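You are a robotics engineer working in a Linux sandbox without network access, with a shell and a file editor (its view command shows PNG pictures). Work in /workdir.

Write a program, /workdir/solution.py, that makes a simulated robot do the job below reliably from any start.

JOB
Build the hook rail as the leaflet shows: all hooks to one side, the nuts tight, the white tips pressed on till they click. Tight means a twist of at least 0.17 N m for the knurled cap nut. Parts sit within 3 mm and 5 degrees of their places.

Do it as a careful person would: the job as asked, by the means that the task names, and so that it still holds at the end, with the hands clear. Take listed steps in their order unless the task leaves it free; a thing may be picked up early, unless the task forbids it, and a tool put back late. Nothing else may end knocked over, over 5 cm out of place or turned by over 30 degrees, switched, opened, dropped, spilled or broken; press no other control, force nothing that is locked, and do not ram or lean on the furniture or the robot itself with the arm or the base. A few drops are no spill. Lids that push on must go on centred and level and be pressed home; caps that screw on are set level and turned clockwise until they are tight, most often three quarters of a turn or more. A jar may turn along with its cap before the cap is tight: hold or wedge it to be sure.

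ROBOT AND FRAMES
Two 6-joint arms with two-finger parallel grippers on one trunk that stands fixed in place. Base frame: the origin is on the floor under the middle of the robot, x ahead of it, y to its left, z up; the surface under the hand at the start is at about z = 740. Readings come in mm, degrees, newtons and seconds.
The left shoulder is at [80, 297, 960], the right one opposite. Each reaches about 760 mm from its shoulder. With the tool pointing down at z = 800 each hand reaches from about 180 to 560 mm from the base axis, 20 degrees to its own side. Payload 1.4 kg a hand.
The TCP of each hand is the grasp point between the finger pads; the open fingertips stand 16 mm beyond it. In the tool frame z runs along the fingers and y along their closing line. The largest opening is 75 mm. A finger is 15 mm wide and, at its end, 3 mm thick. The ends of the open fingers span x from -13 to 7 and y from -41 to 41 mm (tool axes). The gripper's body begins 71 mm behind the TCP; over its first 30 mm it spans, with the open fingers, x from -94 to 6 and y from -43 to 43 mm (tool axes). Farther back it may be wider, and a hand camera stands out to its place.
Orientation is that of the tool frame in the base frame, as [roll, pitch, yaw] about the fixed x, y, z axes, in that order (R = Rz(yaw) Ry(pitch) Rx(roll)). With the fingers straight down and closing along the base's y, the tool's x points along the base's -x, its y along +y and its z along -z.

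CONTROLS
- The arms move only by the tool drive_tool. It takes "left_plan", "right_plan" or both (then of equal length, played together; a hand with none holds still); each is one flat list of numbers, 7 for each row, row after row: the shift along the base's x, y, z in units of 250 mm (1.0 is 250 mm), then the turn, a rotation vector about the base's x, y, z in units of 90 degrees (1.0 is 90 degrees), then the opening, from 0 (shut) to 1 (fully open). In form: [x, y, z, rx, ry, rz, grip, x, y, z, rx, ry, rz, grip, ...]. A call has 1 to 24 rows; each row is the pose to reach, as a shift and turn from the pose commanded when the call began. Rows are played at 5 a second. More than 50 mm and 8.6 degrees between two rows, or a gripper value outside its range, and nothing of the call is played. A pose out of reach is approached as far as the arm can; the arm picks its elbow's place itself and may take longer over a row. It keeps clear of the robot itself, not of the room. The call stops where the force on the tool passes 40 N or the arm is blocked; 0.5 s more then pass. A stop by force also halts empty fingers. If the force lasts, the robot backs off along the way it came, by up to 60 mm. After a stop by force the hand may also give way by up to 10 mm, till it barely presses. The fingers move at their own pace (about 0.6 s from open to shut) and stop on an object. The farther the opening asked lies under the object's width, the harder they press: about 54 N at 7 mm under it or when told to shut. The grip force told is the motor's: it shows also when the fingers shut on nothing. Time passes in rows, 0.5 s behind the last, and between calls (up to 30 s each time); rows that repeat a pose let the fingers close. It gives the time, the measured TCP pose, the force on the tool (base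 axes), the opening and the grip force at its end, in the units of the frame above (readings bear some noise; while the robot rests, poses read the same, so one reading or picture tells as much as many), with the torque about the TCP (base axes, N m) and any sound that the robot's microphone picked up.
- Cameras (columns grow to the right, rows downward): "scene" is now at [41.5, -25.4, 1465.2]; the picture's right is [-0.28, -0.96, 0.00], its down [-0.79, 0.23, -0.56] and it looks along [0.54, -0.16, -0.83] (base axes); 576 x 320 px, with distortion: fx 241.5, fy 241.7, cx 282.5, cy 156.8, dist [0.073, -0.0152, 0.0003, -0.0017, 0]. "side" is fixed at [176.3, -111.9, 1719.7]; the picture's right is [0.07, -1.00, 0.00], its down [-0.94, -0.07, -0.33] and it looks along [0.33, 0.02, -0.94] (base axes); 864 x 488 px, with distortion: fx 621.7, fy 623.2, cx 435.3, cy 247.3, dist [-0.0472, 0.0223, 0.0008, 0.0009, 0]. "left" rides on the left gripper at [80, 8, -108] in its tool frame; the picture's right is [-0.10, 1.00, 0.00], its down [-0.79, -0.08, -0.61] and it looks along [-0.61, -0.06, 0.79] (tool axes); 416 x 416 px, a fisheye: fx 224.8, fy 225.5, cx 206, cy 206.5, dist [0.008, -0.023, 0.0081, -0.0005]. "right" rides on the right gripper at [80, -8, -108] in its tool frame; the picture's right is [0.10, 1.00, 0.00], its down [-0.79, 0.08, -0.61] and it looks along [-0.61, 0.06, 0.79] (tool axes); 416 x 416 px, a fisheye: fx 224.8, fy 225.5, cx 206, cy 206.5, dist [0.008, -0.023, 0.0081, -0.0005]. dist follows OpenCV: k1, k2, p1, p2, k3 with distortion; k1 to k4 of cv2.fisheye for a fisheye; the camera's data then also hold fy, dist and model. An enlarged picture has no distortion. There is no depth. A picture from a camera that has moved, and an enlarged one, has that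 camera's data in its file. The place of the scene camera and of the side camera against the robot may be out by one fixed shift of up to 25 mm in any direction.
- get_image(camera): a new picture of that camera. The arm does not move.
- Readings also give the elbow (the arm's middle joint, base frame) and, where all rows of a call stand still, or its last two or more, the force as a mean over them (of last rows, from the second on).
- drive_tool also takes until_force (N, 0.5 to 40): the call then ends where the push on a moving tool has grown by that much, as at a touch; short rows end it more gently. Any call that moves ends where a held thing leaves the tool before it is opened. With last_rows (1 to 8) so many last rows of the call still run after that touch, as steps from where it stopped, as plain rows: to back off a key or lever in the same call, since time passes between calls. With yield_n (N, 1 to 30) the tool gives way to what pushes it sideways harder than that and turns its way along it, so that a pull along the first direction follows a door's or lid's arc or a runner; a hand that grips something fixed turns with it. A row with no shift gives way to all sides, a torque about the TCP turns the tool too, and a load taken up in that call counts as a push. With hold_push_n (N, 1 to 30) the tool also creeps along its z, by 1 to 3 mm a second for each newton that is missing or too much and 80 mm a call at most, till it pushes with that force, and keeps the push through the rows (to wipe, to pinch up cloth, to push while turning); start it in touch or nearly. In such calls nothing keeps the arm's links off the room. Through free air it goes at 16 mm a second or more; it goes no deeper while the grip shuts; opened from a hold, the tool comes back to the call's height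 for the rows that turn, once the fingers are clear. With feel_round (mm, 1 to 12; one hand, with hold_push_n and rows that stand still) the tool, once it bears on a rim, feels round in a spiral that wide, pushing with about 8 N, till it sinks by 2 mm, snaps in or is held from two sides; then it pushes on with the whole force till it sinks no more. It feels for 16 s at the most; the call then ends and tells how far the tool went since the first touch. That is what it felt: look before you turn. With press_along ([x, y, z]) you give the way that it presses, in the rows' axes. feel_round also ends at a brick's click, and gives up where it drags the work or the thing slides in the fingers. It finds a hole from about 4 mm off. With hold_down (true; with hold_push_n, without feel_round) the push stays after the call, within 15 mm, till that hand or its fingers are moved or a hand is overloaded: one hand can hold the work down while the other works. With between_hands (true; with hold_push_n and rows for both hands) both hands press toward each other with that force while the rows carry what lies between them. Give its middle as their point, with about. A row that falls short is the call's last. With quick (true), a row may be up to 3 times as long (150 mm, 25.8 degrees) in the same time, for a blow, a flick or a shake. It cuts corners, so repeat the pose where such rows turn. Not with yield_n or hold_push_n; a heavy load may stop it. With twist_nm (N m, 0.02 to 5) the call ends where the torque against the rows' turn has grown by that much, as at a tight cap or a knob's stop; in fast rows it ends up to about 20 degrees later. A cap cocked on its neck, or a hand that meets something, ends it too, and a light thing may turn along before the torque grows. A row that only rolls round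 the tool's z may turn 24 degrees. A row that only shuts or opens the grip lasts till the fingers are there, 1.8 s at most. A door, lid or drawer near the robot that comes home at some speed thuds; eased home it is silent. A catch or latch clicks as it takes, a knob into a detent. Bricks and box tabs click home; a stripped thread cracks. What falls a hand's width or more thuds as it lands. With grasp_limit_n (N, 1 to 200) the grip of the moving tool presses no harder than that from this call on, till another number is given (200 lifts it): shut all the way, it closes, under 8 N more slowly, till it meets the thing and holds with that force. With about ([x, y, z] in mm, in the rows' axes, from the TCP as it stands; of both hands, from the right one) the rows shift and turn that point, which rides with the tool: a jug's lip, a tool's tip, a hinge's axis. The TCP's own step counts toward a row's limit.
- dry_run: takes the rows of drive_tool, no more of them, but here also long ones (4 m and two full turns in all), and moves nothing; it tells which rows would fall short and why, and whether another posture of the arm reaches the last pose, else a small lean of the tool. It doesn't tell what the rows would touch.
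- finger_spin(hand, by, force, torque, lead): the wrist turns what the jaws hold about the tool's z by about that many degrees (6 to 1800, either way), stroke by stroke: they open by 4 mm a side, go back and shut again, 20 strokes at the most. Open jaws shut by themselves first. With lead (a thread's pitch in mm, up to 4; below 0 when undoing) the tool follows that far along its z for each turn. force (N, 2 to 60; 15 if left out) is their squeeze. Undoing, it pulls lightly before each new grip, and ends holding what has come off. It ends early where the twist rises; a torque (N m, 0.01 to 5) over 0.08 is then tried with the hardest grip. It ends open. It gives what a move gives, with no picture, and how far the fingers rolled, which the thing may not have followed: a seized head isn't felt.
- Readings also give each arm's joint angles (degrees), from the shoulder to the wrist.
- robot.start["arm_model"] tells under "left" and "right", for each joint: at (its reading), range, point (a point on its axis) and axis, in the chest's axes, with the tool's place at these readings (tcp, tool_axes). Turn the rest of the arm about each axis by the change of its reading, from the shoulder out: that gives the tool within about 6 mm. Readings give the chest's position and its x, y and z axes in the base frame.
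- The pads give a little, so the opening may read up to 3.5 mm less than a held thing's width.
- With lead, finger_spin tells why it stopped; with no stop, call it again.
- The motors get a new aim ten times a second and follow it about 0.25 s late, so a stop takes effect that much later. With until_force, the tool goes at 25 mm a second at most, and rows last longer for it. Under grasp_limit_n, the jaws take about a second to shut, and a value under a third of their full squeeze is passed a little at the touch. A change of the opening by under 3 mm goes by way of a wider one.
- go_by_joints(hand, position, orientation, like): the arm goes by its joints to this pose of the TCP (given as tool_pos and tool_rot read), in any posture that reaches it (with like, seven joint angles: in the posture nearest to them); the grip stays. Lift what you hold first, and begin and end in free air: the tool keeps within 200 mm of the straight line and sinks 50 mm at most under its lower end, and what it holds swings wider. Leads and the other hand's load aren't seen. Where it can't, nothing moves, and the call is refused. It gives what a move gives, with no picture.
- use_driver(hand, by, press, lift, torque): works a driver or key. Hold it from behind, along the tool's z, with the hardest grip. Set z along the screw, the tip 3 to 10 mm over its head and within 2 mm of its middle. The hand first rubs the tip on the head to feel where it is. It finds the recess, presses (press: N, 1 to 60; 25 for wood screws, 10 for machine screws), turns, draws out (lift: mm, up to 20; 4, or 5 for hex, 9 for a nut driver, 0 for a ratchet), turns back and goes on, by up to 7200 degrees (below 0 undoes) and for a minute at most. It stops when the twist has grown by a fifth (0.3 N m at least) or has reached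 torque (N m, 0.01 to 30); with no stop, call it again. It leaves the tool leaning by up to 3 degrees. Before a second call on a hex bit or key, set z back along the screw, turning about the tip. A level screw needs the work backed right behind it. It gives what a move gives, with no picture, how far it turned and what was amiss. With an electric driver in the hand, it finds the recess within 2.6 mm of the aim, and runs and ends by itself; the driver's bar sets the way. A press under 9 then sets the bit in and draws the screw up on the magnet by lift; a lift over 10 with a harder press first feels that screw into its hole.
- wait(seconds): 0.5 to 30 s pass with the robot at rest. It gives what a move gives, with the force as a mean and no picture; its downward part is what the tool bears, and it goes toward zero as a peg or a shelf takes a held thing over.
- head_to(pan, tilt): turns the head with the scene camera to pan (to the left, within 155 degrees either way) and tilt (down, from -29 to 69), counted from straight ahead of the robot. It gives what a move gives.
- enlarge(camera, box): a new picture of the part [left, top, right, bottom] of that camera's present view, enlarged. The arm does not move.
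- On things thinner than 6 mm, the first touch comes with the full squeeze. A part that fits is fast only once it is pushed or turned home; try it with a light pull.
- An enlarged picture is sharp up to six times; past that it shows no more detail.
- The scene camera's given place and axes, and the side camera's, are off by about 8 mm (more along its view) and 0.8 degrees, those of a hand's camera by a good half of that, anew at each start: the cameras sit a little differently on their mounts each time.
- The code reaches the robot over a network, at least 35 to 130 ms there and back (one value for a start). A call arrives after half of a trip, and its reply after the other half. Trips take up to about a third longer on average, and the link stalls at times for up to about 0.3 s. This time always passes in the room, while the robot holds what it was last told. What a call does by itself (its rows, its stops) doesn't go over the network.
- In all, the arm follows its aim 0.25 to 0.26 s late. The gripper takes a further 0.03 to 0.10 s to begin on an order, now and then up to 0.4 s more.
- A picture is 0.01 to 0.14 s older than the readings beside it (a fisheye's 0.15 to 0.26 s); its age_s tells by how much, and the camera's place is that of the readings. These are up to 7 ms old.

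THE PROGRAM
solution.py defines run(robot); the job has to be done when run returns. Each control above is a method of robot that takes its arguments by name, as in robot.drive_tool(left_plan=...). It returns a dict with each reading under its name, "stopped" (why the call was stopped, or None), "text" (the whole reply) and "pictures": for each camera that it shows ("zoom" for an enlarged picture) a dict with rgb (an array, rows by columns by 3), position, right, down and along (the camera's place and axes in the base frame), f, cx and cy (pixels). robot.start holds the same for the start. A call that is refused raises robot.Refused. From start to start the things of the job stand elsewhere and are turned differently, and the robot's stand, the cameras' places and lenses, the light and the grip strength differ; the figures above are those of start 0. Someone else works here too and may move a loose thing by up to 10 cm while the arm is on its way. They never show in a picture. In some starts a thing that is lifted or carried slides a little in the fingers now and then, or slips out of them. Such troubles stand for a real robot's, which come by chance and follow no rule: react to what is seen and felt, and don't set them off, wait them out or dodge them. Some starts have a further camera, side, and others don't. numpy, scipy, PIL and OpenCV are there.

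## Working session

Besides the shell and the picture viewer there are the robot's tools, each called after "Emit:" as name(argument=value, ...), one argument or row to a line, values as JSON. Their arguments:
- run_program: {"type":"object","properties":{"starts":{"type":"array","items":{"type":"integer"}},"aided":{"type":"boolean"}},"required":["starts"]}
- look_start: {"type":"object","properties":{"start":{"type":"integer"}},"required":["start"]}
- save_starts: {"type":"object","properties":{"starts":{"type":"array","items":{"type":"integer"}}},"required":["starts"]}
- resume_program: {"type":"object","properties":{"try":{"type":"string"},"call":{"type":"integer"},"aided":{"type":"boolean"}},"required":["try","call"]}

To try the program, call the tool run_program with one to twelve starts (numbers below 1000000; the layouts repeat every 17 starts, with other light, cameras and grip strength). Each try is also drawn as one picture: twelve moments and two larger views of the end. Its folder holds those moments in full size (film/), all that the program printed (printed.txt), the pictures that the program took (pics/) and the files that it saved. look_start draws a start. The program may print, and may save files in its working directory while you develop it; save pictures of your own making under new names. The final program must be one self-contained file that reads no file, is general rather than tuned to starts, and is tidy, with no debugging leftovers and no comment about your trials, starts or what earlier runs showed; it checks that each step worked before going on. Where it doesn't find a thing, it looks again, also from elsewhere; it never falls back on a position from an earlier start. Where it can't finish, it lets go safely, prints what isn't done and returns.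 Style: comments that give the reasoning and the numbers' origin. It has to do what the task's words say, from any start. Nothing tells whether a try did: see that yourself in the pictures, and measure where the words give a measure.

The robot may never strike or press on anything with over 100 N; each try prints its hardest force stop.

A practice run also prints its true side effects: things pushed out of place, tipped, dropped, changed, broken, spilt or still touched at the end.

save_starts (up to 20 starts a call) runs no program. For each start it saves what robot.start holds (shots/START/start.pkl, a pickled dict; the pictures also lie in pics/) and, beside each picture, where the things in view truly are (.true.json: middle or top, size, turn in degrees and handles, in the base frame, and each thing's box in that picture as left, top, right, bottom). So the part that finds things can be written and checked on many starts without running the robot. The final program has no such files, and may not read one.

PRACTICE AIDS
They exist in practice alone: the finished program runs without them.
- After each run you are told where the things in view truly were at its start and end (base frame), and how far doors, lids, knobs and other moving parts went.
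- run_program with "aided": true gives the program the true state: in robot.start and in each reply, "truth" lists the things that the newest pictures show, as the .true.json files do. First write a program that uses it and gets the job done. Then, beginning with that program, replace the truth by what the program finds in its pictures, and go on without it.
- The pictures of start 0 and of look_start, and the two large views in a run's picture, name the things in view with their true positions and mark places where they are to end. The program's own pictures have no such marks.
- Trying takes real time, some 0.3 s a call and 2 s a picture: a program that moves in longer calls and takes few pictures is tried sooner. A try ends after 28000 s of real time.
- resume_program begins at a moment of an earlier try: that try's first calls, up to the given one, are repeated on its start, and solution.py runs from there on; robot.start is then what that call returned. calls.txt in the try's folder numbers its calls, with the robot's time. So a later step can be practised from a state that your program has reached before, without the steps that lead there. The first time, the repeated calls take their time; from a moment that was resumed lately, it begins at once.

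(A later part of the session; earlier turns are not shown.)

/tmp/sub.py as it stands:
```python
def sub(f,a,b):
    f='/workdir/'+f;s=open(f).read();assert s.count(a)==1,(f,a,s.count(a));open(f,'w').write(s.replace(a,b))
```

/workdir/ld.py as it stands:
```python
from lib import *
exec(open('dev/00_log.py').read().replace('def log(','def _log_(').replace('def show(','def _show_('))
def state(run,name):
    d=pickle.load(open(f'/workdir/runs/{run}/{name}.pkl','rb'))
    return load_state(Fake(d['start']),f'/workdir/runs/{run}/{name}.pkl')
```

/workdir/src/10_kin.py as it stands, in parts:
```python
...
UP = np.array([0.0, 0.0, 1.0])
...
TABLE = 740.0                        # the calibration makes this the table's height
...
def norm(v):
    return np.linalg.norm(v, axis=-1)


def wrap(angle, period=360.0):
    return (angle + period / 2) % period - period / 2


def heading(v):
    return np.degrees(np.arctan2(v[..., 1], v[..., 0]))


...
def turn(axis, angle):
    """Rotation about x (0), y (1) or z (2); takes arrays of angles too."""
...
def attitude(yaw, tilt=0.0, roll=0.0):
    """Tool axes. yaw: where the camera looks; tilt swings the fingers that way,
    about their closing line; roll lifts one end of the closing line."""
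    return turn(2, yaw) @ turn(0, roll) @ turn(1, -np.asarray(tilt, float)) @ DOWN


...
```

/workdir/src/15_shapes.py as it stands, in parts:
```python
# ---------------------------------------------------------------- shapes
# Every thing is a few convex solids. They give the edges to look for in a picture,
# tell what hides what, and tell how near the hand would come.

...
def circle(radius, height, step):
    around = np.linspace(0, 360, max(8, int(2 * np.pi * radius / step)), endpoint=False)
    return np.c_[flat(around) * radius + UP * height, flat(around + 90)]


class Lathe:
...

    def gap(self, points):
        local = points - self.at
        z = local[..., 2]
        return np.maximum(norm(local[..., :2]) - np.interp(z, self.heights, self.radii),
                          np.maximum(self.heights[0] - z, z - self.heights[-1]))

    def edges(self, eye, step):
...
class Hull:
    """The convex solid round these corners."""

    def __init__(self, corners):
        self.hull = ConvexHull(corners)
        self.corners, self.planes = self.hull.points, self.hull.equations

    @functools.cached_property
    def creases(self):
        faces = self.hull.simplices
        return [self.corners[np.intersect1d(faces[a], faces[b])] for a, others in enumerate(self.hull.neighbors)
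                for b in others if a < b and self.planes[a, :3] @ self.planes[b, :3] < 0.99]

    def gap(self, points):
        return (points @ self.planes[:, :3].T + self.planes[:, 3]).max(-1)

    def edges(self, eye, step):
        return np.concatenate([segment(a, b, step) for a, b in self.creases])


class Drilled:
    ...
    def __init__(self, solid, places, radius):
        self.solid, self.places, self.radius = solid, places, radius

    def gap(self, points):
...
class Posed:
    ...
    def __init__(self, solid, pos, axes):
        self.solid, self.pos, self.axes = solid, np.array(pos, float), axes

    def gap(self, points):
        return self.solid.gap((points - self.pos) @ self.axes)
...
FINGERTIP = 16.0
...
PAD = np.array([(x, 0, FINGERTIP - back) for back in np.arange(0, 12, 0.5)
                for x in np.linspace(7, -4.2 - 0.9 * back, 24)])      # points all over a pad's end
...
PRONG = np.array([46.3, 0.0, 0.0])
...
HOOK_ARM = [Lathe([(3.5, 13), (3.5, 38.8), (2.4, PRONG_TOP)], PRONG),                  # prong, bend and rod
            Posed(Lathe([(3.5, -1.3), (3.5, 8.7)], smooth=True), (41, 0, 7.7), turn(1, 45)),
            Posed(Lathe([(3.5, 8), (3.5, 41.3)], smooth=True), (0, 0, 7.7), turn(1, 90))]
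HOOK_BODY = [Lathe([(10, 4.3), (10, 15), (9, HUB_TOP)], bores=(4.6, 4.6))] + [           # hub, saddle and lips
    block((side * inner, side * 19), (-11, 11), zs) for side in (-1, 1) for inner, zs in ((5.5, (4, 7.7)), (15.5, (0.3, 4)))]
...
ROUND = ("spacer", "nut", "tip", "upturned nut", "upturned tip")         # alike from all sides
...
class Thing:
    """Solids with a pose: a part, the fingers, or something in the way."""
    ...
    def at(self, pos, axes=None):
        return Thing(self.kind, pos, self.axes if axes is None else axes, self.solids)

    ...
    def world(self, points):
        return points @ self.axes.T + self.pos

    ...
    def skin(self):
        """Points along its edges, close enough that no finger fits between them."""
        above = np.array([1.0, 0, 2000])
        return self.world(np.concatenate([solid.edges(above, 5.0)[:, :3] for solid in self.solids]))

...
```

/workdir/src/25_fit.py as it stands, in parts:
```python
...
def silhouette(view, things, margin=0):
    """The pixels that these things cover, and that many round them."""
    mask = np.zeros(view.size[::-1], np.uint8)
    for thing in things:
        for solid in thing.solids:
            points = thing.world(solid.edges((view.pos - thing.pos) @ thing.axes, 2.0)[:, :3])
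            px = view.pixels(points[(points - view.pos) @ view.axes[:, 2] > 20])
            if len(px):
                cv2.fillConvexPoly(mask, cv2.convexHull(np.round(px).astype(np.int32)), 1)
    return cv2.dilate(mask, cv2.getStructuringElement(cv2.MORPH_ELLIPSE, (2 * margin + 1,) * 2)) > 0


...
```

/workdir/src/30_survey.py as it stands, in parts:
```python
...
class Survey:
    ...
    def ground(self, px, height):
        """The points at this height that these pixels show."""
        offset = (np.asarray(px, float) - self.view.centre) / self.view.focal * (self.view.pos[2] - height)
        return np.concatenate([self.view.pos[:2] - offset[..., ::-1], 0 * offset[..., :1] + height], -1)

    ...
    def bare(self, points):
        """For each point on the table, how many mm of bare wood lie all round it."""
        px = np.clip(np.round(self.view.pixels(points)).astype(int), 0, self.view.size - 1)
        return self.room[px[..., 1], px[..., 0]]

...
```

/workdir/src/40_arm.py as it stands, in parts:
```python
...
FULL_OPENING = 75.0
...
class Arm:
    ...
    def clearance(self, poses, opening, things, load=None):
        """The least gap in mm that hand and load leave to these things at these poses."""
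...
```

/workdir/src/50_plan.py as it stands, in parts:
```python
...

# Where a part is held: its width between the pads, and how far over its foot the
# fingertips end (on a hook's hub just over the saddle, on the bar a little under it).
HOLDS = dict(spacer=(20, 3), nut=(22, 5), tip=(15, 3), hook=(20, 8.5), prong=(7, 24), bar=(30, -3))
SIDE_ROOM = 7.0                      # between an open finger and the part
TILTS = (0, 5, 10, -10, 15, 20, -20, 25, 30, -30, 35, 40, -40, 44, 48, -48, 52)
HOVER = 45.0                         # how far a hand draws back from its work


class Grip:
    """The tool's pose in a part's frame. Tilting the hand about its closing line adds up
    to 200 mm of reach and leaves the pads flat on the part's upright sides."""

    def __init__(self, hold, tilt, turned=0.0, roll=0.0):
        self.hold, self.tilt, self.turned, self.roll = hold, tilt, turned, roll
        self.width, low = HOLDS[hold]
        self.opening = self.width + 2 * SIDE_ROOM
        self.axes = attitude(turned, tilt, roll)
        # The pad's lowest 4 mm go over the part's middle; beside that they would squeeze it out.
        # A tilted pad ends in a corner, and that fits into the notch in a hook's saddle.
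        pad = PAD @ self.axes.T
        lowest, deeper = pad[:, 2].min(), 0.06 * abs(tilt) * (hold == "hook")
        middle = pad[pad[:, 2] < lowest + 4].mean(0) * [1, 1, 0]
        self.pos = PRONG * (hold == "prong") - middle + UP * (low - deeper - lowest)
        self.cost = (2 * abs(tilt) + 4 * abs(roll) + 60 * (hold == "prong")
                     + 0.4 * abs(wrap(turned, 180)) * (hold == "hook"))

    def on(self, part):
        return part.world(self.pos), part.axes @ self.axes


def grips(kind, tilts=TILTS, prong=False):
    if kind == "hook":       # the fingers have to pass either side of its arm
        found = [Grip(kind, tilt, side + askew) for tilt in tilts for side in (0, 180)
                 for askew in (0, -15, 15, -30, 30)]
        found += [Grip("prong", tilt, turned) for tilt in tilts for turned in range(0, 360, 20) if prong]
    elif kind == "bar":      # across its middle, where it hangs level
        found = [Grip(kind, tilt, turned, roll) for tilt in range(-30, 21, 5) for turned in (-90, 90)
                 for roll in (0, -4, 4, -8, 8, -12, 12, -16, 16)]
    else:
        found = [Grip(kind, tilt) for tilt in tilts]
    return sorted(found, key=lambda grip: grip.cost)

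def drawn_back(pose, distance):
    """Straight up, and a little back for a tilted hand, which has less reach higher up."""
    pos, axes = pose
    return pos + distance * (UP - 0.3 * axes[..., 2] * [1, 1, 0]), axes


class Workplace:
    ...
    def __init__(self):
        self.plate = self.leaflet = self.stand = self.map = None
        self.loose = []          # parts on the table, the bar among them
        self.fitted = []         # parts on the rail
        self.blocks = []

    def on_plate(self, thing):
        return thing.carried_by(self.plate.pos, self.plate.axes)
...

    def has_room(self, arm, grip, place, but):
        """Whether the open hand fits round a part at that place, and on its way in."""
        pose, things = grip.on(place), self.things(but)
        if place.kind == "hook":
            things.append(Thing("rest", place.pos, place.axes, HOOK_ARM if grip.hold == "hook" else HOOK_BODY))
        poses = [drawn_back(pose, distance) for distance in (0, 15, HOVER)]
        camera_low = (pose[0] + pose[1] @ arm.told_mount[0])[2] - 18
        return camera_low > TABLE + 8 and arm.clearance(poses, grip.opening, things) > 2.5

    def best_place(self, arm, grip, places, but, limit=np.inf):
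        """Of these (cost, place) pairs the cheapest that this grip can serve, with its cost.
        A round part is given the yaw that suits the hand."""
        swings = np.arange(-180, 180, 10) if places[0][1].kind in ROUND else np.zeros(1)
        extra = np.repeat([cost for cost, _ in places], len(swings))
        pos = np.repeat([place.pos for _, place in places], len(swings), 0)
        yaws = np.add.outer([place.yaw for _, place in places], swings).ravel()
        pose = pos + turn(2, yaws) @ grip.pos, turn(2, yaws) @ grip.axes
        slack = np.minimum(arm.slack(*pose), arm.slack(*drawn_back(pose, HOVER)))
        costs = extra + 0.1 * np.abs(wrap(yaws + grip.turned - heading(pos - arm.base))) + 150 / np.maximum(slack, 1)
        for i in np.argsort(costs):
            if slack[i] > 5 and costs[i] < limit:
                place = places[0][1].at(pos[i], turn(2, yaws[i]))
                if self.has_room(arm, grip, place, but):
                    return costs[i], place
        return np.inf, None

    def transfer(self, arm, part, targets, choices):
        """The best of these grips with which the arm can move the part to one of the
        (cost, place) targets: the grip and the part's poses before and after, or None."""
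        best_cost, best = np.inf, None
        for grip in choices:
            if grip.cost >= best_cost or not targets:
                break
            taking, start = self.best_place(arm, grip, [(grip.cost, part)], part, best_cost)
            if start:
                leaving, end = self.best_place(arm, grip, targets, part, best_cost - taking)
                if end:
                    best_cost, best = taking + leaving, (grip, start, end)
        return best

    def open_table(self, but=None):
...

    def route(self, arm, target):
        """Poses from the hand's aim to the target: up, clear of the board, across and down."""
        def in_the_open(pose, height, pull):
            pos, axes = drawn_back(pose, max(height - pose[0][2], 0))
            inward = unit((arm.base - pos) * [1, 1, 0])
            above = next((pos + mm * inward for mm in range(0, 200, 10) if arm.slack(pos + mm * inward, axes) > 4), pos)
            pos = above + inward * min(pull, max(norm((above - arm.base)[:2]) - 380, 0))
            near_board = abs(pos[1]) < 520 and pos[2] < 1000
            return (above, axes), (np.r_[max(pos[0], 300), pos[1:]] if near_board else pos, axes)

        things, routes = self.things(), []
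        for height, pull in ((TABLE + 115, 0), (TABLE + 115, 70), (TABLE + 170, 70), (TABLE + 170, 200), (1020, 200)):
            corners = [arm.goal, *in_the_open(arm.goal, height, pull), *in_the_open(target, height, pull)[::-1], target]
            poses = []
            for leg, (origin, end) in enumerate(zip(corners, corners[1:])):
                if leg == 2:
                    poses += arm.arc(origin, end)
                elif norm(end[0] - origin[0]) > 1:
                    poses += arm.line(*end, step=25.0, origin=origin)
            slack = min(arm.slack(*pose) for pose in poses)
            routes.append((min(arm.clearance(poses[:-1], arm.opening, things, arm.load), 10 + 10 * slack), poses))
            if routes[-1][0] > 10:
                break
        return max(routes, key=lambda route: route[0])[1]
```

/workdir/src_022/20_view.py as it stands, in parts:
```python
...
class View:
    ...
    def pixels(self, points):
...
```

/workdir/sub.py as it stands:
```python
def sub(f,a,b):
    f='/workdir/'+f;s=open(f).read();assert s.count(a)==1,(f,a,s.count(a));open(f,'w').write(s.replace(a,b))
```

View /workdir/pics/m.png

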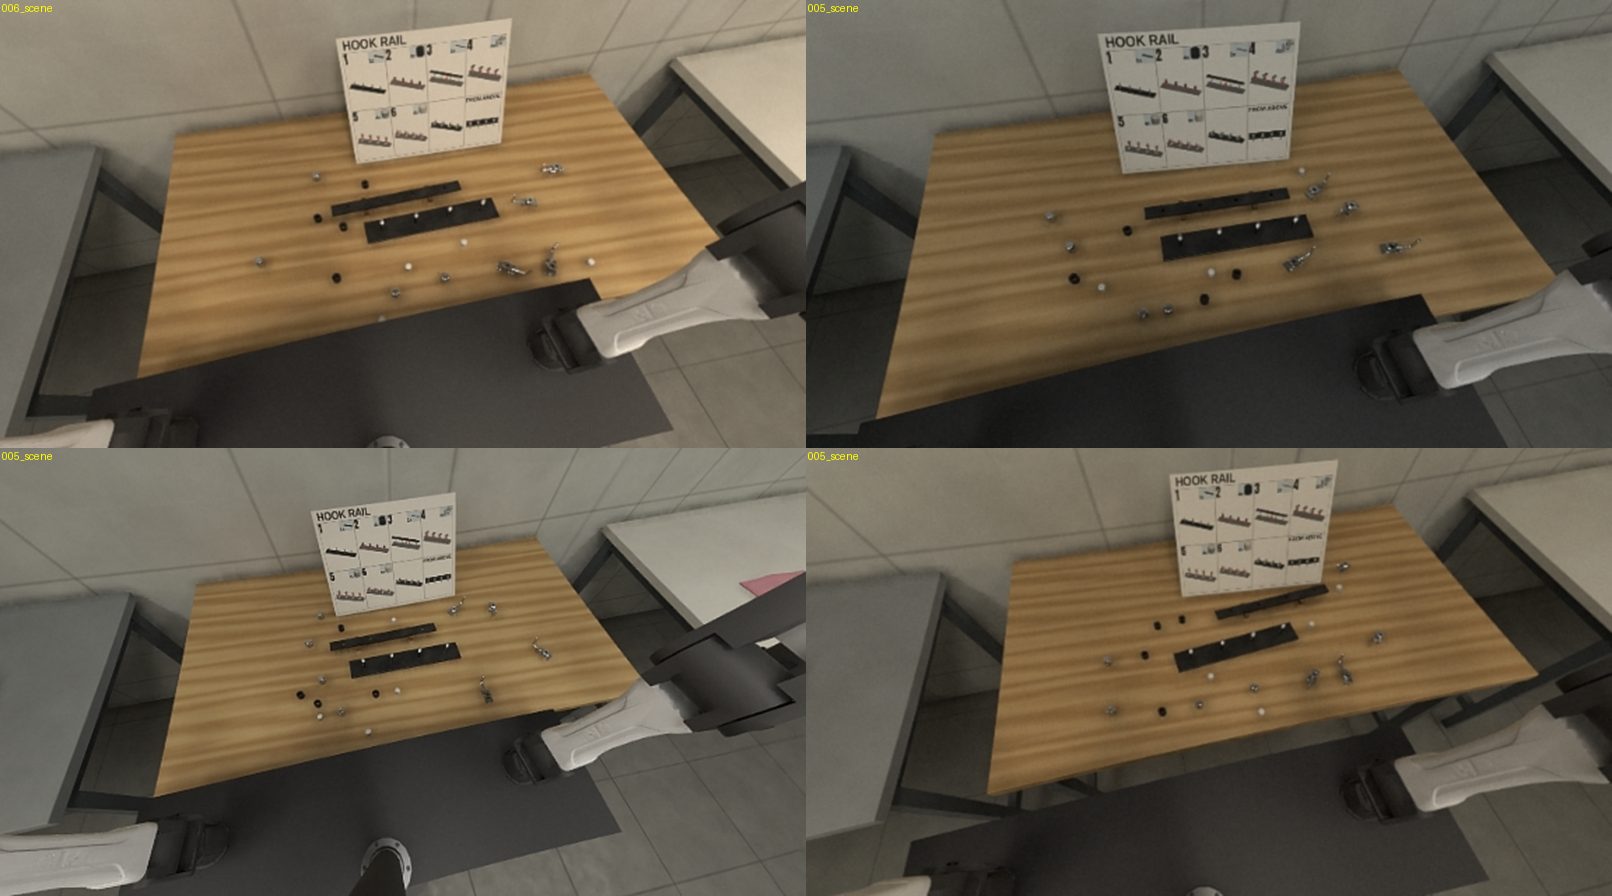

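View /workdir/pics/m2.png

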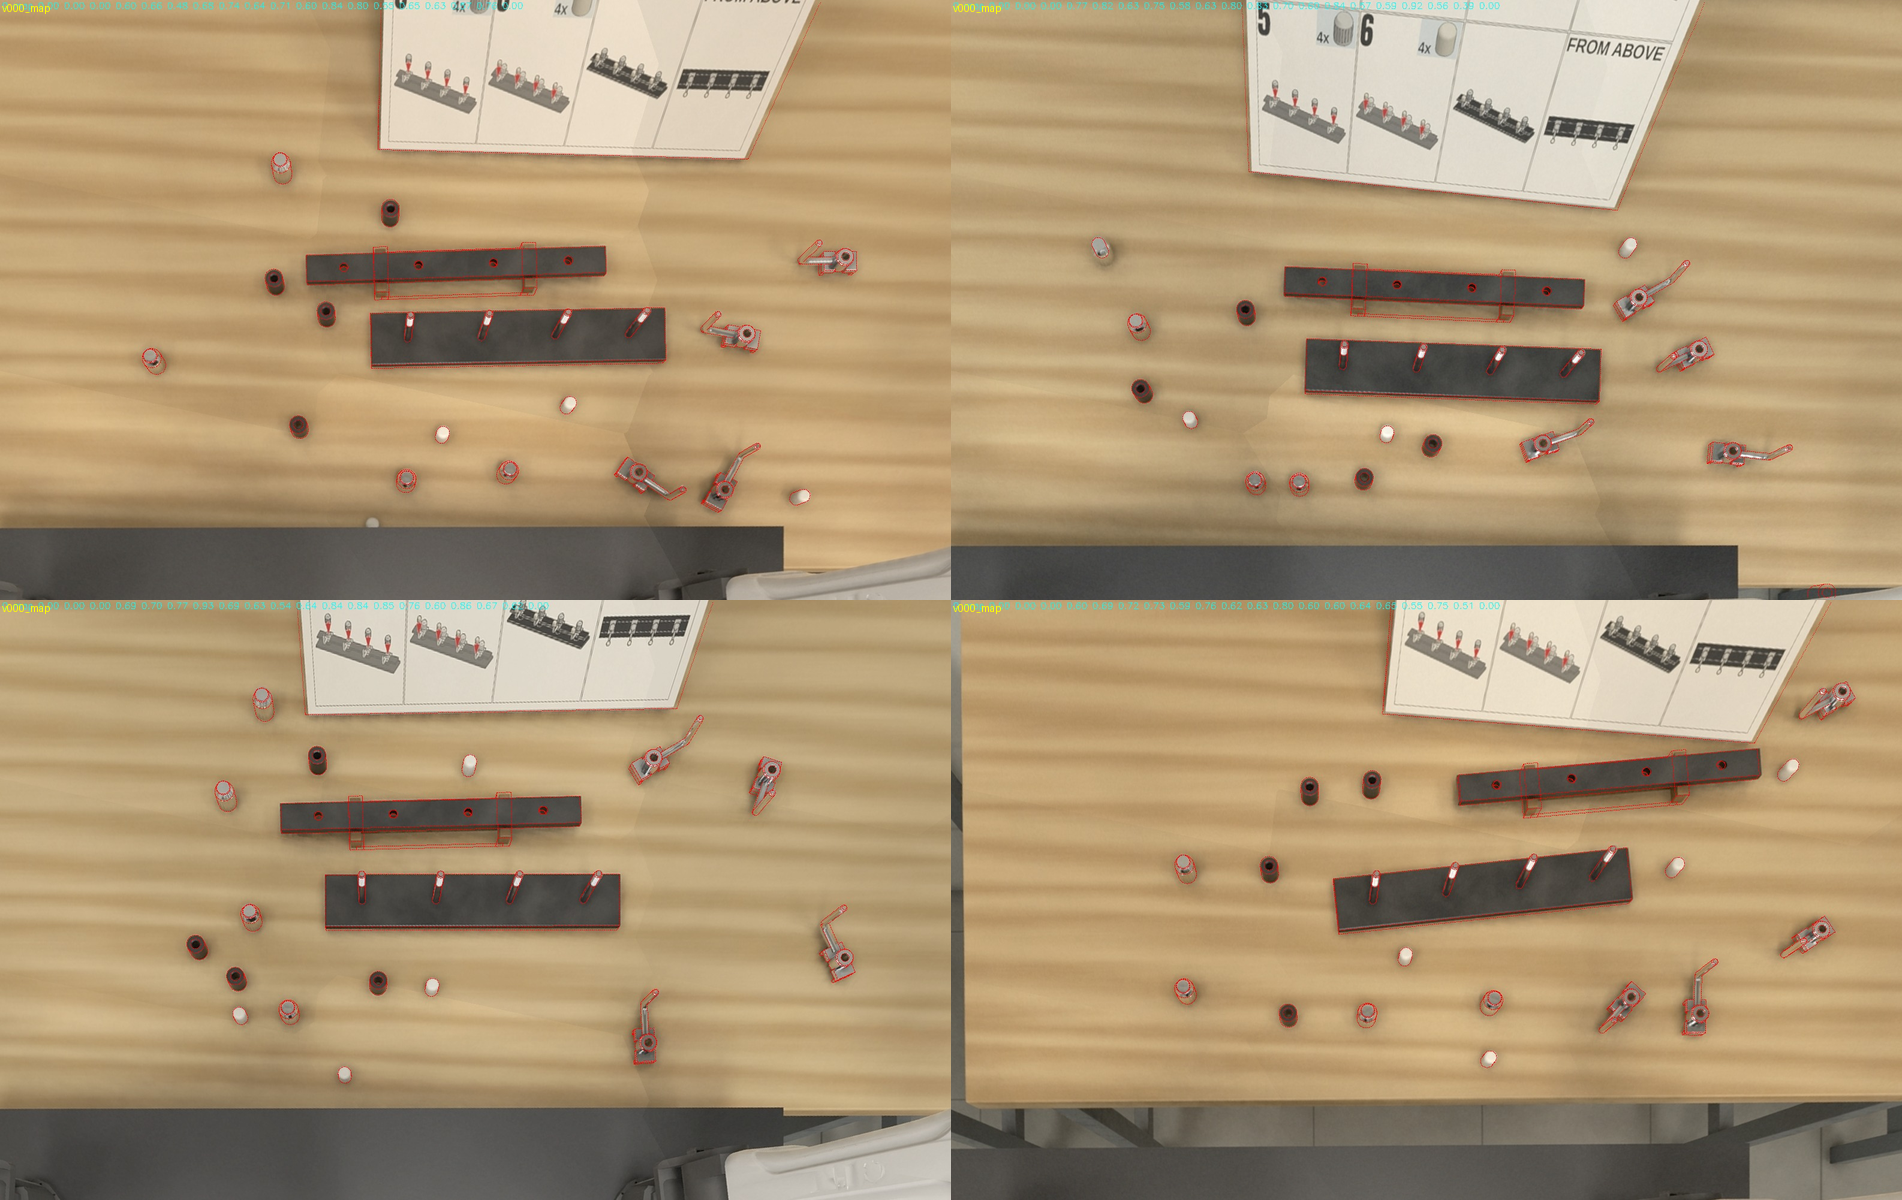

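```bash
cd /workdir && cat > /tmp/b.py <<'E'
from ld import *
for s in range(17,29):
    try: J=state(f'022_start{s}','spacer')
    except Exception as e: print(s,e);continue
    m=J.map
    cols=m.view.pixels(np.array([(200,y,TABLE) for y in range(-400,200,20)]))[:,0].astype(int)
    rows=len(m.grey)-5-np.argmin(m.grey[-5::-1,cols],0)
    print(s,'front',np.median(m.ground(np.c_[cols,rows],880)[:,0]).round(1),'shadow',np.median(m.ground(np.c_[cols,rows],740)[:,0]).round(1),'shift',J.right.errors[6:9].round(1),J.left.errors[6:9].round(1),'eye',m.view.pos.round(),'base',J.right.base.round(1),round(J.head_error,1))
E
python3 /tmp/b.py
```

```text
17 front 201.1 shadow 240.4 shift [  4.6 -10.5   3.1] [ 11.3 -29.9   1.4] eye [  36.  -18. 1467.] base [  60.  -300.   960.1] -7.8
18 front 172.3 shadow 204.7 shift [24.7  7.8  0.8] [0. 0. 0.] eye [  36.  -17. 1466.] base [  60.2 -300.1  960. ] -7.4
19 front 184.2 shadow 220.8 shift [-4.4 -5.4  3.5] [-2.2 -5.5  0.7] eye [  36.  -18. 1446.] base [  60.  -300.2  960.1] 12.5
20 [Errno 2] No such file or directory: '/workdir/runs/022_start20/spacer.pkl'
21 front 162.9 shadow 194.2 shift [19.8 -3.3  4.9] [0. 0. 0.] eye [  36.  -18. 1446.] base [  60.1 -299.9  960. ] 12.7
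22 front 203.0 shadow 242.5 shift [14.9 -2.1  3. ] [0. 0. 0.] eye [  37.  -18. 1470.] base [  60.1 -300.   959.8] -11.1
23 front 163.6 shadow 194.9 shift [ 2.9 -5.3  4.1] [0. 0. 0.] eye [  36.  -18. 1448.] base [  59.9 -299.8  960.1] 10.8
24 front 156.0 shadow 184.4 shift [ 6.  11.1  4. ] [0. 0. 0.] eye [  37.  -17. 1467.] base [  59.7 -300.   960.2] -8.6
25 front 161.3 shadow 191.4 shift [15.6 -3.  -1.2] [ 1.2 -6.5 -0.5] eye [  36.  -17. 1460.] base [  59.9 -300.   959.9] -0.8
26 front 203.3 shadow 243.2 shift [17.2  1.3  1.9] [16.1  1.8  0.3] eye [  37.  -18. 1464.] base [  60. -300.  960.] -4.8
27 front 155.3 shadow 183.7 shift [-8.9  4.7  4.4] [0. 0. 0.] eye [  37.  -18. 1466.] base [  60.1 -300.   959.8] -6.6
28 front 191.6 shadow 229.9 shift [-9.4 -3.2  0.5] [0. 0. 0.] eye [  36.  -18. 1446.] base [  60.1 -299.9  960. ] 12.5
```

```bash
cd /workdir && python3 - <<'E'
from sub import sub
# point clouds for every solid
sub('src/15_shapes.py','''    def gap(self, points):
        local = points - self.at
        z = local[..., 2]''','''    @functools.cached_property
    def points(self):
        heights = np.union1d(self.heights, np.arange(self.heights[0] + 5, self.heights[-1] - 2, 5))
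        return np.concatenate([circle(np.interp(z, self.heights, self.radii), z, 4.0)[:, :3] for z in heights]) + self.at

    def gap(self, points):
        local = points - self.at
        z = local[..., 2]''')
sub('src/15_shapes.py','''    def gap(self, points):
        return (points @ self.planes''','''    @functools.cached_property
    def points(self):
        return np.r_[self.corners, self.edges(None, 5.0)[:, :3]]

    def gap(self, points):
        return (points @ self.planes''')
sub('src/15_shapes.py','''        self.solid, self.places, self.radius = solid, places, radius
''','''        self.solid, self.places, self.radius, self.points = solid, places, radius, solid.points
''')
sub('src/15_shapes.py','''        self.solid, self.pos, self.axes = solid, np.array(pos, float), axes
''','''        self.solid, self.pos, self.axes = solid, np.array(pos, float), axes
        self.points = solid.points @ axes.T + self.pos
''')
sub('src/15_shapes.py','''        above = np.array([1.0, 0, 2000])
        return self.world(np.concatenate([solid.edges(above, 5.0)[:, :3] for solid in self.solids]))''','''        return self.world(np.concatenate([solid.points for solid in self.solids]))''')
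sub('src/15_shapes.py','''# Every thing is a few convex solids. They give the edges to look for in a picture,
# tell what hides what, and tell how near the hand would come.''','''# Every thing is a few convex solids. Each has `edges` to look for in a picture, `points`
# all over it, and a `gap` to other points, which tells what hides or would touch what.''')
sub('src/25_fit.py','''            points = thing.world(solid.edges((view.pos - thing.pos) @ thing.axes, 2.0)[:, :3])
''','''            points = thing.world(solid.points)
''')
s=open('src/50_plan.py').read()
a=s.index('# Where a part is held');b=s.index('def drawn_back')
s=s[:a]+'''# Where a part is held: its width between the pads, and how far over its foot the
# fingertips end (on a hook's hub clear of the saddle, on the bar a little under it).
HOLDS = {"spacer": (20, 3), "nut": (22, 5), "tip": (15, 3), "hook": (20, 10), "prong": (7, 24), "bar": (30, -3),
         "lying spacer": (20, 2.5), "lying nut": (22, 3), "lying tip": (15, 2.5),
         "spacer ends": (16, 2.5), "nut ends": (22, 3), "tip ends": (16, 2.5),
         "left-lying hook": (38, 15.5), "right-lying hook": (38, 15.5),
         "upturned nut": (22, 8), "upturned tip": (15, 4), "upturned hook": (21.5, 6)}
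SIDE_ROOM = 7.0                      # between an open finger and the part
TILTS = (0, 5, 10, -10, 15, 20, -20, 25, 30, -30, 35, 40, -40, 44, 48, -48)
HOVER = 45.0                         # how far a hand draws back from its work


class Grip:
    """The tool's pose in a part's frame. Tilting the hand about its closing line adds up
    to 200 mm of reach and leaves the pads flat on the part's upright sides."""

    def __init__(self, hold, tilt, turned=0.0, roll=0.0):
        self.hold, self.tilt, self.turned, self.roll = hold, tilt, turned, roll
        self.width, low = HOLDS[hold]
        self.opening = self.width + 2 * SIDE_ROOM
        self.axes = attitude(turned, tilt, roll)
        askew = abs(wrap(turned, 180)) * (hold == "hook")
        if hold == "hook" and not askew:         # a tilted pad's corner fits into the saddle's notch
            low -= 0.09 * abs(tilt)
        # The pad's lowest 4 mm go over the part's middle; beside that they would squeeze it out.
        pad = PAD @ self.axes.T
        lowest = pad[:, 2].min()
        self.pinch = PRONG * (hold == "prong") + UP * (low + 3)
        self.pos = (self.pinch - pad[pad[:, 2] < lowest + 4].mean(0)) * [1, 1, 0] + UP * (low - lowest)
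        self.cost = 2 * abs(tilt) + 4 * abs(roll) + 60 * (hold == "prong") + askew

    def on(self, part):
        return part.world(self.pos), part.axes @ self.axes


def grips(kind, tilts=TILTS, any_way=False):
    """The ways to hold a part, the best first. With `any_way`, also those that serve only to move it."""
    if kind in ROUND:
        found = [Grip(kind, tilt) for tilt in tilts]
    elif kind == "bar":      # across its middle, where it hangs level
        found = [Grip(kind, tilt, turned, roll) for tilt in range(-30, 21, 5) for turned in (-90, 90)
                 for roll in (0, -4, 4, -8, 8, -12, 12, -16, 16)]
    else:
        found = [Grip(kind, tilt, turned) for tilt in tilts for turned in (0, 180)]
    if kind == "hook":       # the fingers have to pass either side of its arm
        found += [Grip(kind, tilt, side + askew) for tilt in tilts if abs(tilt) <= 20
                  for side in (0, 180) for askew in (-15, 15, -30, 30)]
        found += [Grip("prong", tilt, turned) for tilt in tilts for turned in range(0, 360, 15) if any_way]
    if kind.startswith("lying") and any_way:
        found += [Grip(kind.split()[-1] + " ends", tilt, turned) for tilt in tilts for turned in (-90, 90)]
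    return sorted(found, key=lambda grip: grip.cost)


def turning_over(kind):
    """How far to turn a fallen part about its closing line, and the grips that allow it. The table
    leaves the hand 48 degrees each way. 75 bring a part well past its tipping point, 96 a hook off its back."""
    swing, pairs = (96, [(48, -48)]) if kind == "upturned hook" else (75, [(45, -30), (40, -35), (35, -40)])
    found = [Grip(kind, tilt, turned) for pair in pairs for tilt, turned in zip(pair, (180, 0))]
    return turn(1, -swing), found


'''+s[b:]
a=s.index('    def has_room');b=s.index('    def route')
s=s[:a]+'''    def has_room(self, arm, grip, place, but):
        """Whether the open hand fits round a part at that place, and on its way in."""
        pose, things = grip.on(place), self.things(but)
        if place.kind == "hook":
            things.append(Thing("rest", place.pos, place.axes, HOOK_ARM if grip.hold == "hook" else HOOK_BODY))
        heights = [(pose[0] + solid.corners @ pose[1].T)[:, 2].min() - TABLE for solid in arm.shape(grip.opening)]
        return (min(heights[:2]) > 1.5 and min(heights[2:]) > 4          # the first two are the fingers' ends
                and arm.clearance([drawn_back(pose, mm) for mm in (0, 15, HOVER)], grip.opening, things) > self.margin)

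    def best_place(self, arm, grip, places, but, limit=np.inf):
        """Of these (cost, place) pairs the cheapest that this grip can serve, with its cost.
        A round part that stands upright is given the yaw that suits the hand."""
        model = places[0][1]
        swings = turn(2, np.arange(-180, 180, 10) if model.kind in ROUND and model.axes[2, 2] > 0.9 else [0])
        extra = np.repeat([cost for cost, _ in places], len(swings))
        pos = np.repeat([place.pos for _, place in places], len(swings), 0)
        axes = np.concatenate([swings @ place.axes for _, place in places])
        pose = pos + axes @ grip.pos, axes @ grip.axes
        slack = np.minimum(arm.slack(*pose), arm.slack(*drawn_back(pose, HOVER)))
        aslant = np.abs(wrap(heading(pose[1][..., 1]) - 90 - heading(pos - arm.base)))
        costs = extra + 0.1 * aslant + 150 / np.maximum(slack, 1)
        for i in np.argsort(costs)[:400]:
            if slack[i] > 2 * self.margin and costs[i] < limit:
                place = model.at(pos[i], axes[i])
                if self.has_room(arm, grip, place, but):
                    return costs[i], place
        return np.inf, None

    def transfer(self, arm, part, targets, choices):
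        """The best of these grips with which the arm can move the part to one of the
        (cost, place) targets: the grip and the part's poses before and after, or None."""
        best_cost, best = np.inf, None
        for grip in choices:
            if grip.cost >= best_cost or not targets:
                break
            taking, start = self.best_place(arm, grip, [(grip.cost, part)], part, best_cost)
            if start:
                leaving, end = self.best_place(arm, grip, targets, part, best_cost - taking)
                if end:
                    best_cost, best = taking + leaving, (grip, start, end)
        return best

    def open_table(self, but=None):
        """Points all over the table, and how much room there is round each."""
        x, y = np.meshgrid(np.arange(260.0, 640, 20), np.arange(-660.0, 400, 20))
        points = np.c_[x.ravel(), y.ravel(), np.full(x.size, TABLE)]
        gaps = [thing.gap(points + 5 * UP) for thing in self.things(but)]
        return points, np.min([self.map.bare(points) + 10] + gaps, 0)

    def free_spots(self, part, right, lean=np.eye(3)):
        """(cost, place) pairs on the table where the part, leaning like that, lies well for
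        the right hand. The more room the better; a hook is wanted as it will sit, and a
        fallen part with its top toward the arm, which can then tilt it up."""
        points, room = self.open_table(but=part)
        others, leaning = self.things(but=part), part.at((0, 0, 0), lean)
        points = points - UP * leaning.skin[:, 2].min() * (lean[2, 2] < 1)
        reach = norm((points - right.base)[:, :2])
        costs = np.maximum(70 - room, 0) + 0.15 * np.maximum(np.abs(reach - 350) - 50, 0)
        costs += 0.03 * (norm(points - part.pos) + norm(points - self.plate.pos))
        chosen, spots = [], []
        for i in np.argsort(costs):
            if room[i] > 32 and 200 < reach[i] < 480 and all(norm(points[i] - points[k]) > 35 for k in chosen):
                chosen.append(i)
                wanted = self.plate.yaw + 180 if part.kind == "hook" else heading(right.base - points[i])
                for swing in (0,) if part.kind in ROUND and lean[2, 2] == 1 else range(-180, 180, 20):
                    spot = part.at(points[i], turn(2, wanted + swing) @ lean)
                    # A hook that tips over needs its whole length.
                    shape = spot.skin if lean[2, 2] == 1 or part.sort != "hook" else points[i] + circle(50, 0, 8)[:, :3]
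                    if (min(thing.gap(shape).min() for thing in others if thing.gap(points[i]) < 100 or thing is self.plate) > 12
                            and self.map.bare(shape * [1, 1, 0] + TABLE * UP).min() > 10):
                        spots.append((costs[i] + abs(swing) * (1 if lean[2, 2] == 1 else 0.1), spot))
        return spots

    def vantage(self, arm, point, height, aside):
        """Two poses, that far to either side, from which the open hand looks down on this
        point of the table from about that high; None if there are none."""
        things = self.things()
        for tilt, swing in sorted(itertools.product(TILTS, range(-90, 91, 30)), key=lambda way: abs(way[0]) + abs(way[1]) / 2):
            pos, axes = drawn_back(Grip("spacer", tilt).on(Thing("spacer", point, turn(2, heading(point - arm.base) + swing))), height)
            poses = [(pos + mm * axes[:, 1], axes) for mm in (aside, -aside)]
            sight = np.linspace(point + 15 * UP, pos + axes @ arm.mount[0], 30)
            if (min(arm.slack(*pose) for pose in poses) > 4 and arm.clearance(poses, FULL_OPENING, things) > 15
                    and all(thing.gap(sight).min() > 8 for thing in (self.stand, self.leaflet) if thing)):
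                return poses
        return None

'''+s[b:]
s=s.replace('''        self.blocks = []
''','''        self.blocks = []
        self.margin = MARGINS[0]
''').replace('''HOVER = 45.0                         # how far a hand draws back from its work
''','''HOVER = 45.0                         # how far a hand draws back from its work
MARGINS = (2.5, 0.5)                 # between the hand and other things: as a rule, and at a pinch
''').replace('''((TABLE + 115, 0), (TABLE + 115, 70), (TABLE + 170, 70), (TABLE + 170, 200), (1020, 200)):''','''((70, 0), (115, 0), (115, 70), (170, 70), (170, 200), (280, 200)):''').replace('max(height - pose[0][2], 0)','max(TABLE + height - pose[0][2], 0)')
open('src/50_plan.py','w').write(s)
E
cat > /tmp/b.py <<'E'
from ld import *
import time
for s,p in ((18,(190+22,-32+5)),(27,(175,-245)),(24,(170,-150)),(24,(170,-400)),(24,(175,100))):
    J=state(f'022_start{s}','spacer');R=J.right
    part=Thing('tip',(*p,TABLE));J.loose.append(part)
    t0=time.time();spots=J.free_spots(part,R)
    for A in (R,J.left):
      for g in grips('tip'):
        c,pl=J.best_place(A,g,[(0,part)],part)
        if pl:
            pose=g.on(pl);print(s,p,A.side,g.tilt,'yaw',round(pl.yaw),'slack',A.slack(*pose).round(),'clear',round(A.clearance([drawn_back(pose,m) for m in (0,15,45)],g.opening,[J.stand]),1))
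    for h in (60,130):
        v=J.vantage(R,part.pos,h,25);print(' vantage',v and (v[0][0].round(),v[0][1][:,2].round(2)),round(time.time()-t0))
E
python3 /tmp/b.py
```

```text
18 (212, -27) right -20 yaw 60 slack 32.0 clear 7.4
18 (212, -27) right -30 yaw 10 slack 33.0 clear 9.2
18 (212, -27) right -40 yaw 10 slack 22.0 clear 25.1
18 (212, -27) right 44 yaw 150 slack 9.0 clear 4.8
18 (212, -27) right 48 yaw 140 slack 18.0 clear 6.5
18 (212, -27) left -20 yaw -60 slack 16.0 clear 7.2
18 (212, -27) left -30 yaw 20 slack 34.0 clear 6.9
18 (212, -27) left -40 yaw 30 slack 32.0 clear 18.8
18 (212, -27) left 44 yaw -150 slack 15.0 clear 4.8
18 (212, -27) left 48 yaw -140 slack 25.0 clear 6.5
 vantage (array([221.,  -2., 819.]), array([-0.34, -0.01, -0.94])) 3
 vantage (array([221.,  -2., 889.]), array([-0.17, -0.  , -0.98])) 3
27 (175, -245) right -30 yaw 40 slack 17.0 clear 2.6
27 (175, -245) right -40 yaw 40 slack 22.0 clear 5.4
27 (175, -245) left -30 yaw 40 slack 10.0 clear 2.5
27 (175, -245) left -40 yaw 40 slack 10.0 clear 4.3
 vantage None 2
 vantage (array([ 199., -222.,  889.]), array([-0.5 ,  0.04, -0.87])) 2
 vantage None 3
 vantage (array([ 200., -128.,  888.]), array([-0.64,  0.07, -0.77])) 4
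24 (170, -400) right -40 yaw -20 slack 24.0 clear 4.0
 vantage None 1
 vantage None 2
24 (175, 100) right -40 yaw -20 slack 29.0 clear 5.5
24 (175, 100) left -30 yaw -40 slack 31.0 clear 2.8
24 (175, 100) left -40 yaw 0 slack 28.0 clear 12.5
 vantage None 3
 vantage None 4
```

```bash
cd /workdir && python3 - <<'E'
from sub import sub
sub('src/50_plan.py','''        for tilt, swing in sorted(itertools.product(TILTS, range(-90, 91, 30)), key=lambda way: abs(way[0]) + abs(way[1]) / 2):
            pos, axes = drawn_back(Grip("spacer", tilt).on(Thing("spacer", point, turn(2, heading(point - arm.base) + swing))), height)
''','''        ways = itertools.product(TILTS, range(-90, 91, 30), (0, 40, 80))
        for tilt, swing, ahead in sorted(ways, key=lambda way: abs(way[0]) + abs(way[1]) / 2 + way[2] / 4):
            axes = attitude(heading(point - arm.base) + swing, tilt)
            pos = point - (height + FINGERTIP) * axes[:, 2] - ahead * axes[:, 0]
''')
sub('src/50_plan.py','''            if (min(arm.slack(*pose) for pose in poses) > 4 and arm.clearance(poses, FULL_OPENING, things) > 15
''','''            if (min(arm.slack(*pose) for pose in poses) > 4 and pos[2] > TABLE + 55
                    and arm.clearance(poses, FULL_OPENING, things) > 15
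''')
sub('src/50_plan.py','40, -40, 44, 48, -48)','40, -40, -42, 44, 48)')
sub('src/50_plan.py','MARGINS = (2.5, 0.5)                 # between the hand and other things: as a rule, and at a pinch','MARGINS = (2.5, 1.3, 0.3)            # between the hand and other things: as a rule, and at a pinch')
sub('src/50_plan.py','''        return (min(heights[:2]) > 1.5 and min(heights[2:]) > 4          # the first two are the fingers' ends
                and arm.clearance([drawn_back(pose, mm) for mm in (0, 15, HOVER)], grip.opening, things) > self.margin)
''','''        way_in = [drawn_back(pose, mm) for mm in (0, 15, HOVER)]
        # The first two solids are the fingers' ends. The board's place is the least well known.
        return (min(heights[:2]) > 1.5 and min(heights[2:]) > 4
                and arm.clearance(way_in, grip.opening, things) > self.margin
                and arm.clearance(way_in, grip.opening, [self.stand]) > 5 * self.margin)
''')
E
sed -i 's/for A in (R,J.left):/J.margin=.3\n    for A in (R,):/' /tmp/b.py; python3 /tmp/b.py
```

```text
18 (212, -27) right -20 yaw 60 slack 32.0 clear 7.4
18 (212, -27) right -30 yaw 10 slack 33.0 clear 9.2
18 (212, -27) right -40 yaw 10 slack 22.0 clear 25.1
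18 (212, -27) right -42 yaw 10 slack 20.0 clear 24.7
18 (212, -27) right 44 yaw 150 slack 9.0 clear 4.8
18 (212, -27) right 48 yaw 140 slack 18.0 clear 6.5
 vantage (array([233.,  15., 816.]), array([ 0.,  0., -1.])) 2
 vantage (array([233.,  15., 886.]), array([ 0.,  0., -1.])) 2
27 (175, -245) right -30 yaw 30 slack 17.0 clear 1.9
27 (175, -245) right -40 yaw 20 slack 22.0 clear 7.7
27 (175, -245) right -42 yaw 40 slack 22.0 clear 5.7
 vantage (array([ 236., -188.,  816.]), array([ 0.,  0., -1.])) 1
 vantage (array([ 236., -188.,  886.]), array([ 0.,  0., -1.])) 1
24 (170, -150) right -30 yaw 30 slack 23.0 clear 1.9
24 (170, -150) right -40 yaw 40 slack 28.0 clear 1.6
24 (170, -150) right -42 yaw 40 slack 28.0 clear 1.7
 vantage (array([233., -95., 816.]), array([ 0.,  0., -1.])) 2
 vantage (array([233., -95., 886.]), array([ 0.,  0., -1.])) 2
24 (170, -400) right -30 yaw -30 slack 20.0 clear 1.9
24 (170, -400) right -40 yaw -40 slack 25.0 clear 1.6
24 (170, -400) right -42 yaw -40 slack 26.0 clear 1.7
 vantage (array([ 255., -443.,  801.]), array([-0.13,  0.12, -0.98])) 1
 vantage (array([ 264., -451.,  870.]), array([-0.13,  0.12, -0.98])) 2
24 (175, 100) right -30 yaw -20 slack 31.0 clear 2.1
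24 (175, 100) right -40 yaw -20 slack 29.0 clear 5.5
24 (175, 100) right -42 yaw -30 slack 34.0 clear 5.5
 vantage (array([247., 144., 816.]), array([ 0.,  0., -1.])) 2
 vantage (array([247., 144., 886.]), array([ 0.,  0., -1.])) 2
```

```bash
cd /workdir && head -c 900 runs/022_start21/calls.txt; echo; grep -h "^press" runs/022_start2[146]/log.txt | cut -c1-70 | head -24; grep -h STOP runs/022_start*/log.txt | cut -c1-260 | head -20; grep -rn "heard" runs/018_start1/log.txt runs/018_start1/printed.txt | head -3 | cut -c1-600
```

```text
1 5.4 s drive_tool
2 6.2 s drive_tool
3 9.7 s drive_tool
4 11.1 s head_to
5 11.1 s get_image
6 11.2 s enlarge
7 11.3 s enlarge
8 11.3 s enlarge
9 11.4 s enlarge
10 11.4 s enlarge
11 11.5 s enlarge
12 11.6 s enlarge
13 11.7 s enlarge
14 11.7 s enlarge
15 26.2 s drive_tool
16 26.2 s enlarge
17 26.5 s enlarge
18 26.5 s enlarge
19 28.4 s drive_tool
20 31.4 s drive_tool
21 31.4 s get_image
22 31.7 s enlarge
23 32.0 s enlarge
24 32.4 s enlarge
25 34.8 s drive_tool
26 37.8 s drive_tool
27 37.8 s enlarge
28 38.2 s enlarge
29 38.5 s enlarge
30 42.4 s drive_tool
31 45.4 s drive_tool
32 45.4 s enlarge
33 50.6 s drive_tool
34 53.5 s drive_tool
35 53.6 s enlarge
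36 54.0 s enlarge
37 54.3 s enlarge
38 58.2 s drive_tool
39 61.2 s drive_tool
40 61.2 s enlarge
41 61.6 s enlarge
42 62.0 s enlarge
43 64.4 s drive_tool
44 67.3 s drive_tool
45 67.4 s enlarge
46 67.7 s enlarge
47 70.7 s drive_tool
48 73.7 s d
press 4.87 1.32 [2.  0.6 1.5] False
press 5.05 2.64 [-2.9 -1.1  2.8] False
press 5.56 3.63 [2.6 0.7 7.1] False
press 6.14 4.55 [ 0.1 -0.3  6.7] False
press 6.71 5.48 [-1.1 -1.   7.4] False
press 7.41 6.28 [-0.3  0.9  6.9] False
press 9.07 6.12 [0.6 0.6 6.5] True
press 10.32 6.37 [-0.8  0.   9.4] True
press 4.74 1.22 [-0.3 -0.5  0.5] False
press 4.91 2.54 [-3.3  0.4  2. ] False
press 5.23 3.73 [-0.2 -0.5  4.8] False
press 5.40 5.06 [1.8 0.6 6.9] False
press 7.47 4.49 [ 1.6 -0.2  6.9] False
press 9.03 4.43 [ 0.9 -0.1  6.3] True
press 10.01 4.95 [0.2 1.2 8.2] True
press 4.48 1.04 [-1.9 -0.1  0.6] False
press 4.79 2.23 [-1.7  0.4  1.7] False
press 5.16 3.36 [0.2 0.8 4.6] False
press 6.18 3.85 [ 2.1 -0.3  6.6] False
press 6.94 4.59 [-0.8  0.1  6.2] False
press 8.42 4.61 [0.6 0.2 7.2] True
press 9.98 4.55 [-1.8  1.3  8.1] True
press 4.50 0.93 [ 1.9 -0.7  1.7] False
press 4.89 2.05 [ 1.8 -0.9  3.8] False
STOP right stopped in row 2 (right hand): the held thing left the tool; the commanded pose is now the measured one [462.9 -10.2 833.1] [0.1 0.8 0.5]
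STOP right stopped in row 9 (right hand): the held thing left the tool; the commanded pose is now the measured one [398.4 -70.3 854.6] [ 2.   1.1 -0.6]
STOP right stopped in row 1 (right hand): the held thing left the tool; the commanded pose is now the measured one [ 288.6 -374.7  809.6] [-0.1 -1.   0.7]
runs/018_start1/log.txt:24:push depth 9.18 aim 13.21 [0.7 0.1 6.5] [0.0, 0.04, -0.01] 13.60 ['heard: snap'] [('plate', [408.0, -200.0, 768.0], -90.0, 0), ('k tip', [360.0, -159.0, 803.0], 106.0, 0)]
```

```bash
cd /workdir && grep -h "^stroke" runs/022_start21/log.txt | head -16 | cut -c1-140; cat runs/022_start21/printed.txt | head -30 | cut -c1-300
```

```text
stroke 203 20.50 [2.1 0.4 0. ] 0.07 -1.02 None
stroke 407 20.10 [1.4 0.5 0.8] 0.06 -1.07 None
stroke 610 20.80 [2.6 1.3 0.8] 0.06 -1.23 None
stroke 814 20.50 [-0.3 -0.3  1.2] 0.02 -0.59 None
stroke 1017 20.80 [2.2 1.3 0.4] 0.08 -0.96 None
stroke 1220 20.10 [ 3.9  1.8 -0.2] 0.06 0.03 None
stroke 1424 20.80 [3.4 1.4 1. ] 0.05 -0.17 None
stroke 1627 20.50 [2.4 1.4 0.5] 0.07 -1.09 None
stroke 1831 20.80 [2.  0.4 0.9] 0.07 -0.17 None
stroke 2034 20.10 [ 3.5  1.5 -0.2] 0.00 -0.45 None
stroke 2176 20.80 [-2.6  0.5  0. ] -0.07 -0.83  18 (right hand): the torque grew by the amoun
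stroke 2178 20.80 [-0.8  0.5  0. ] -0.02 0.01  4 (right hand): the torque grew by the amount
stroke 203 20.10 [ 2.3  3.1 -0.5] 0.06 -0.54 None
stroke 407 20.80 [3.8 2.1 0.1] 0.05 -0.56 None
stroke 611 20.50 [4.7 1.5 0.5] 0.06 -0.61 None
stroke 814 20.80 [ 0.4  2.6 -0.1] 0.10 -1.02 None
```

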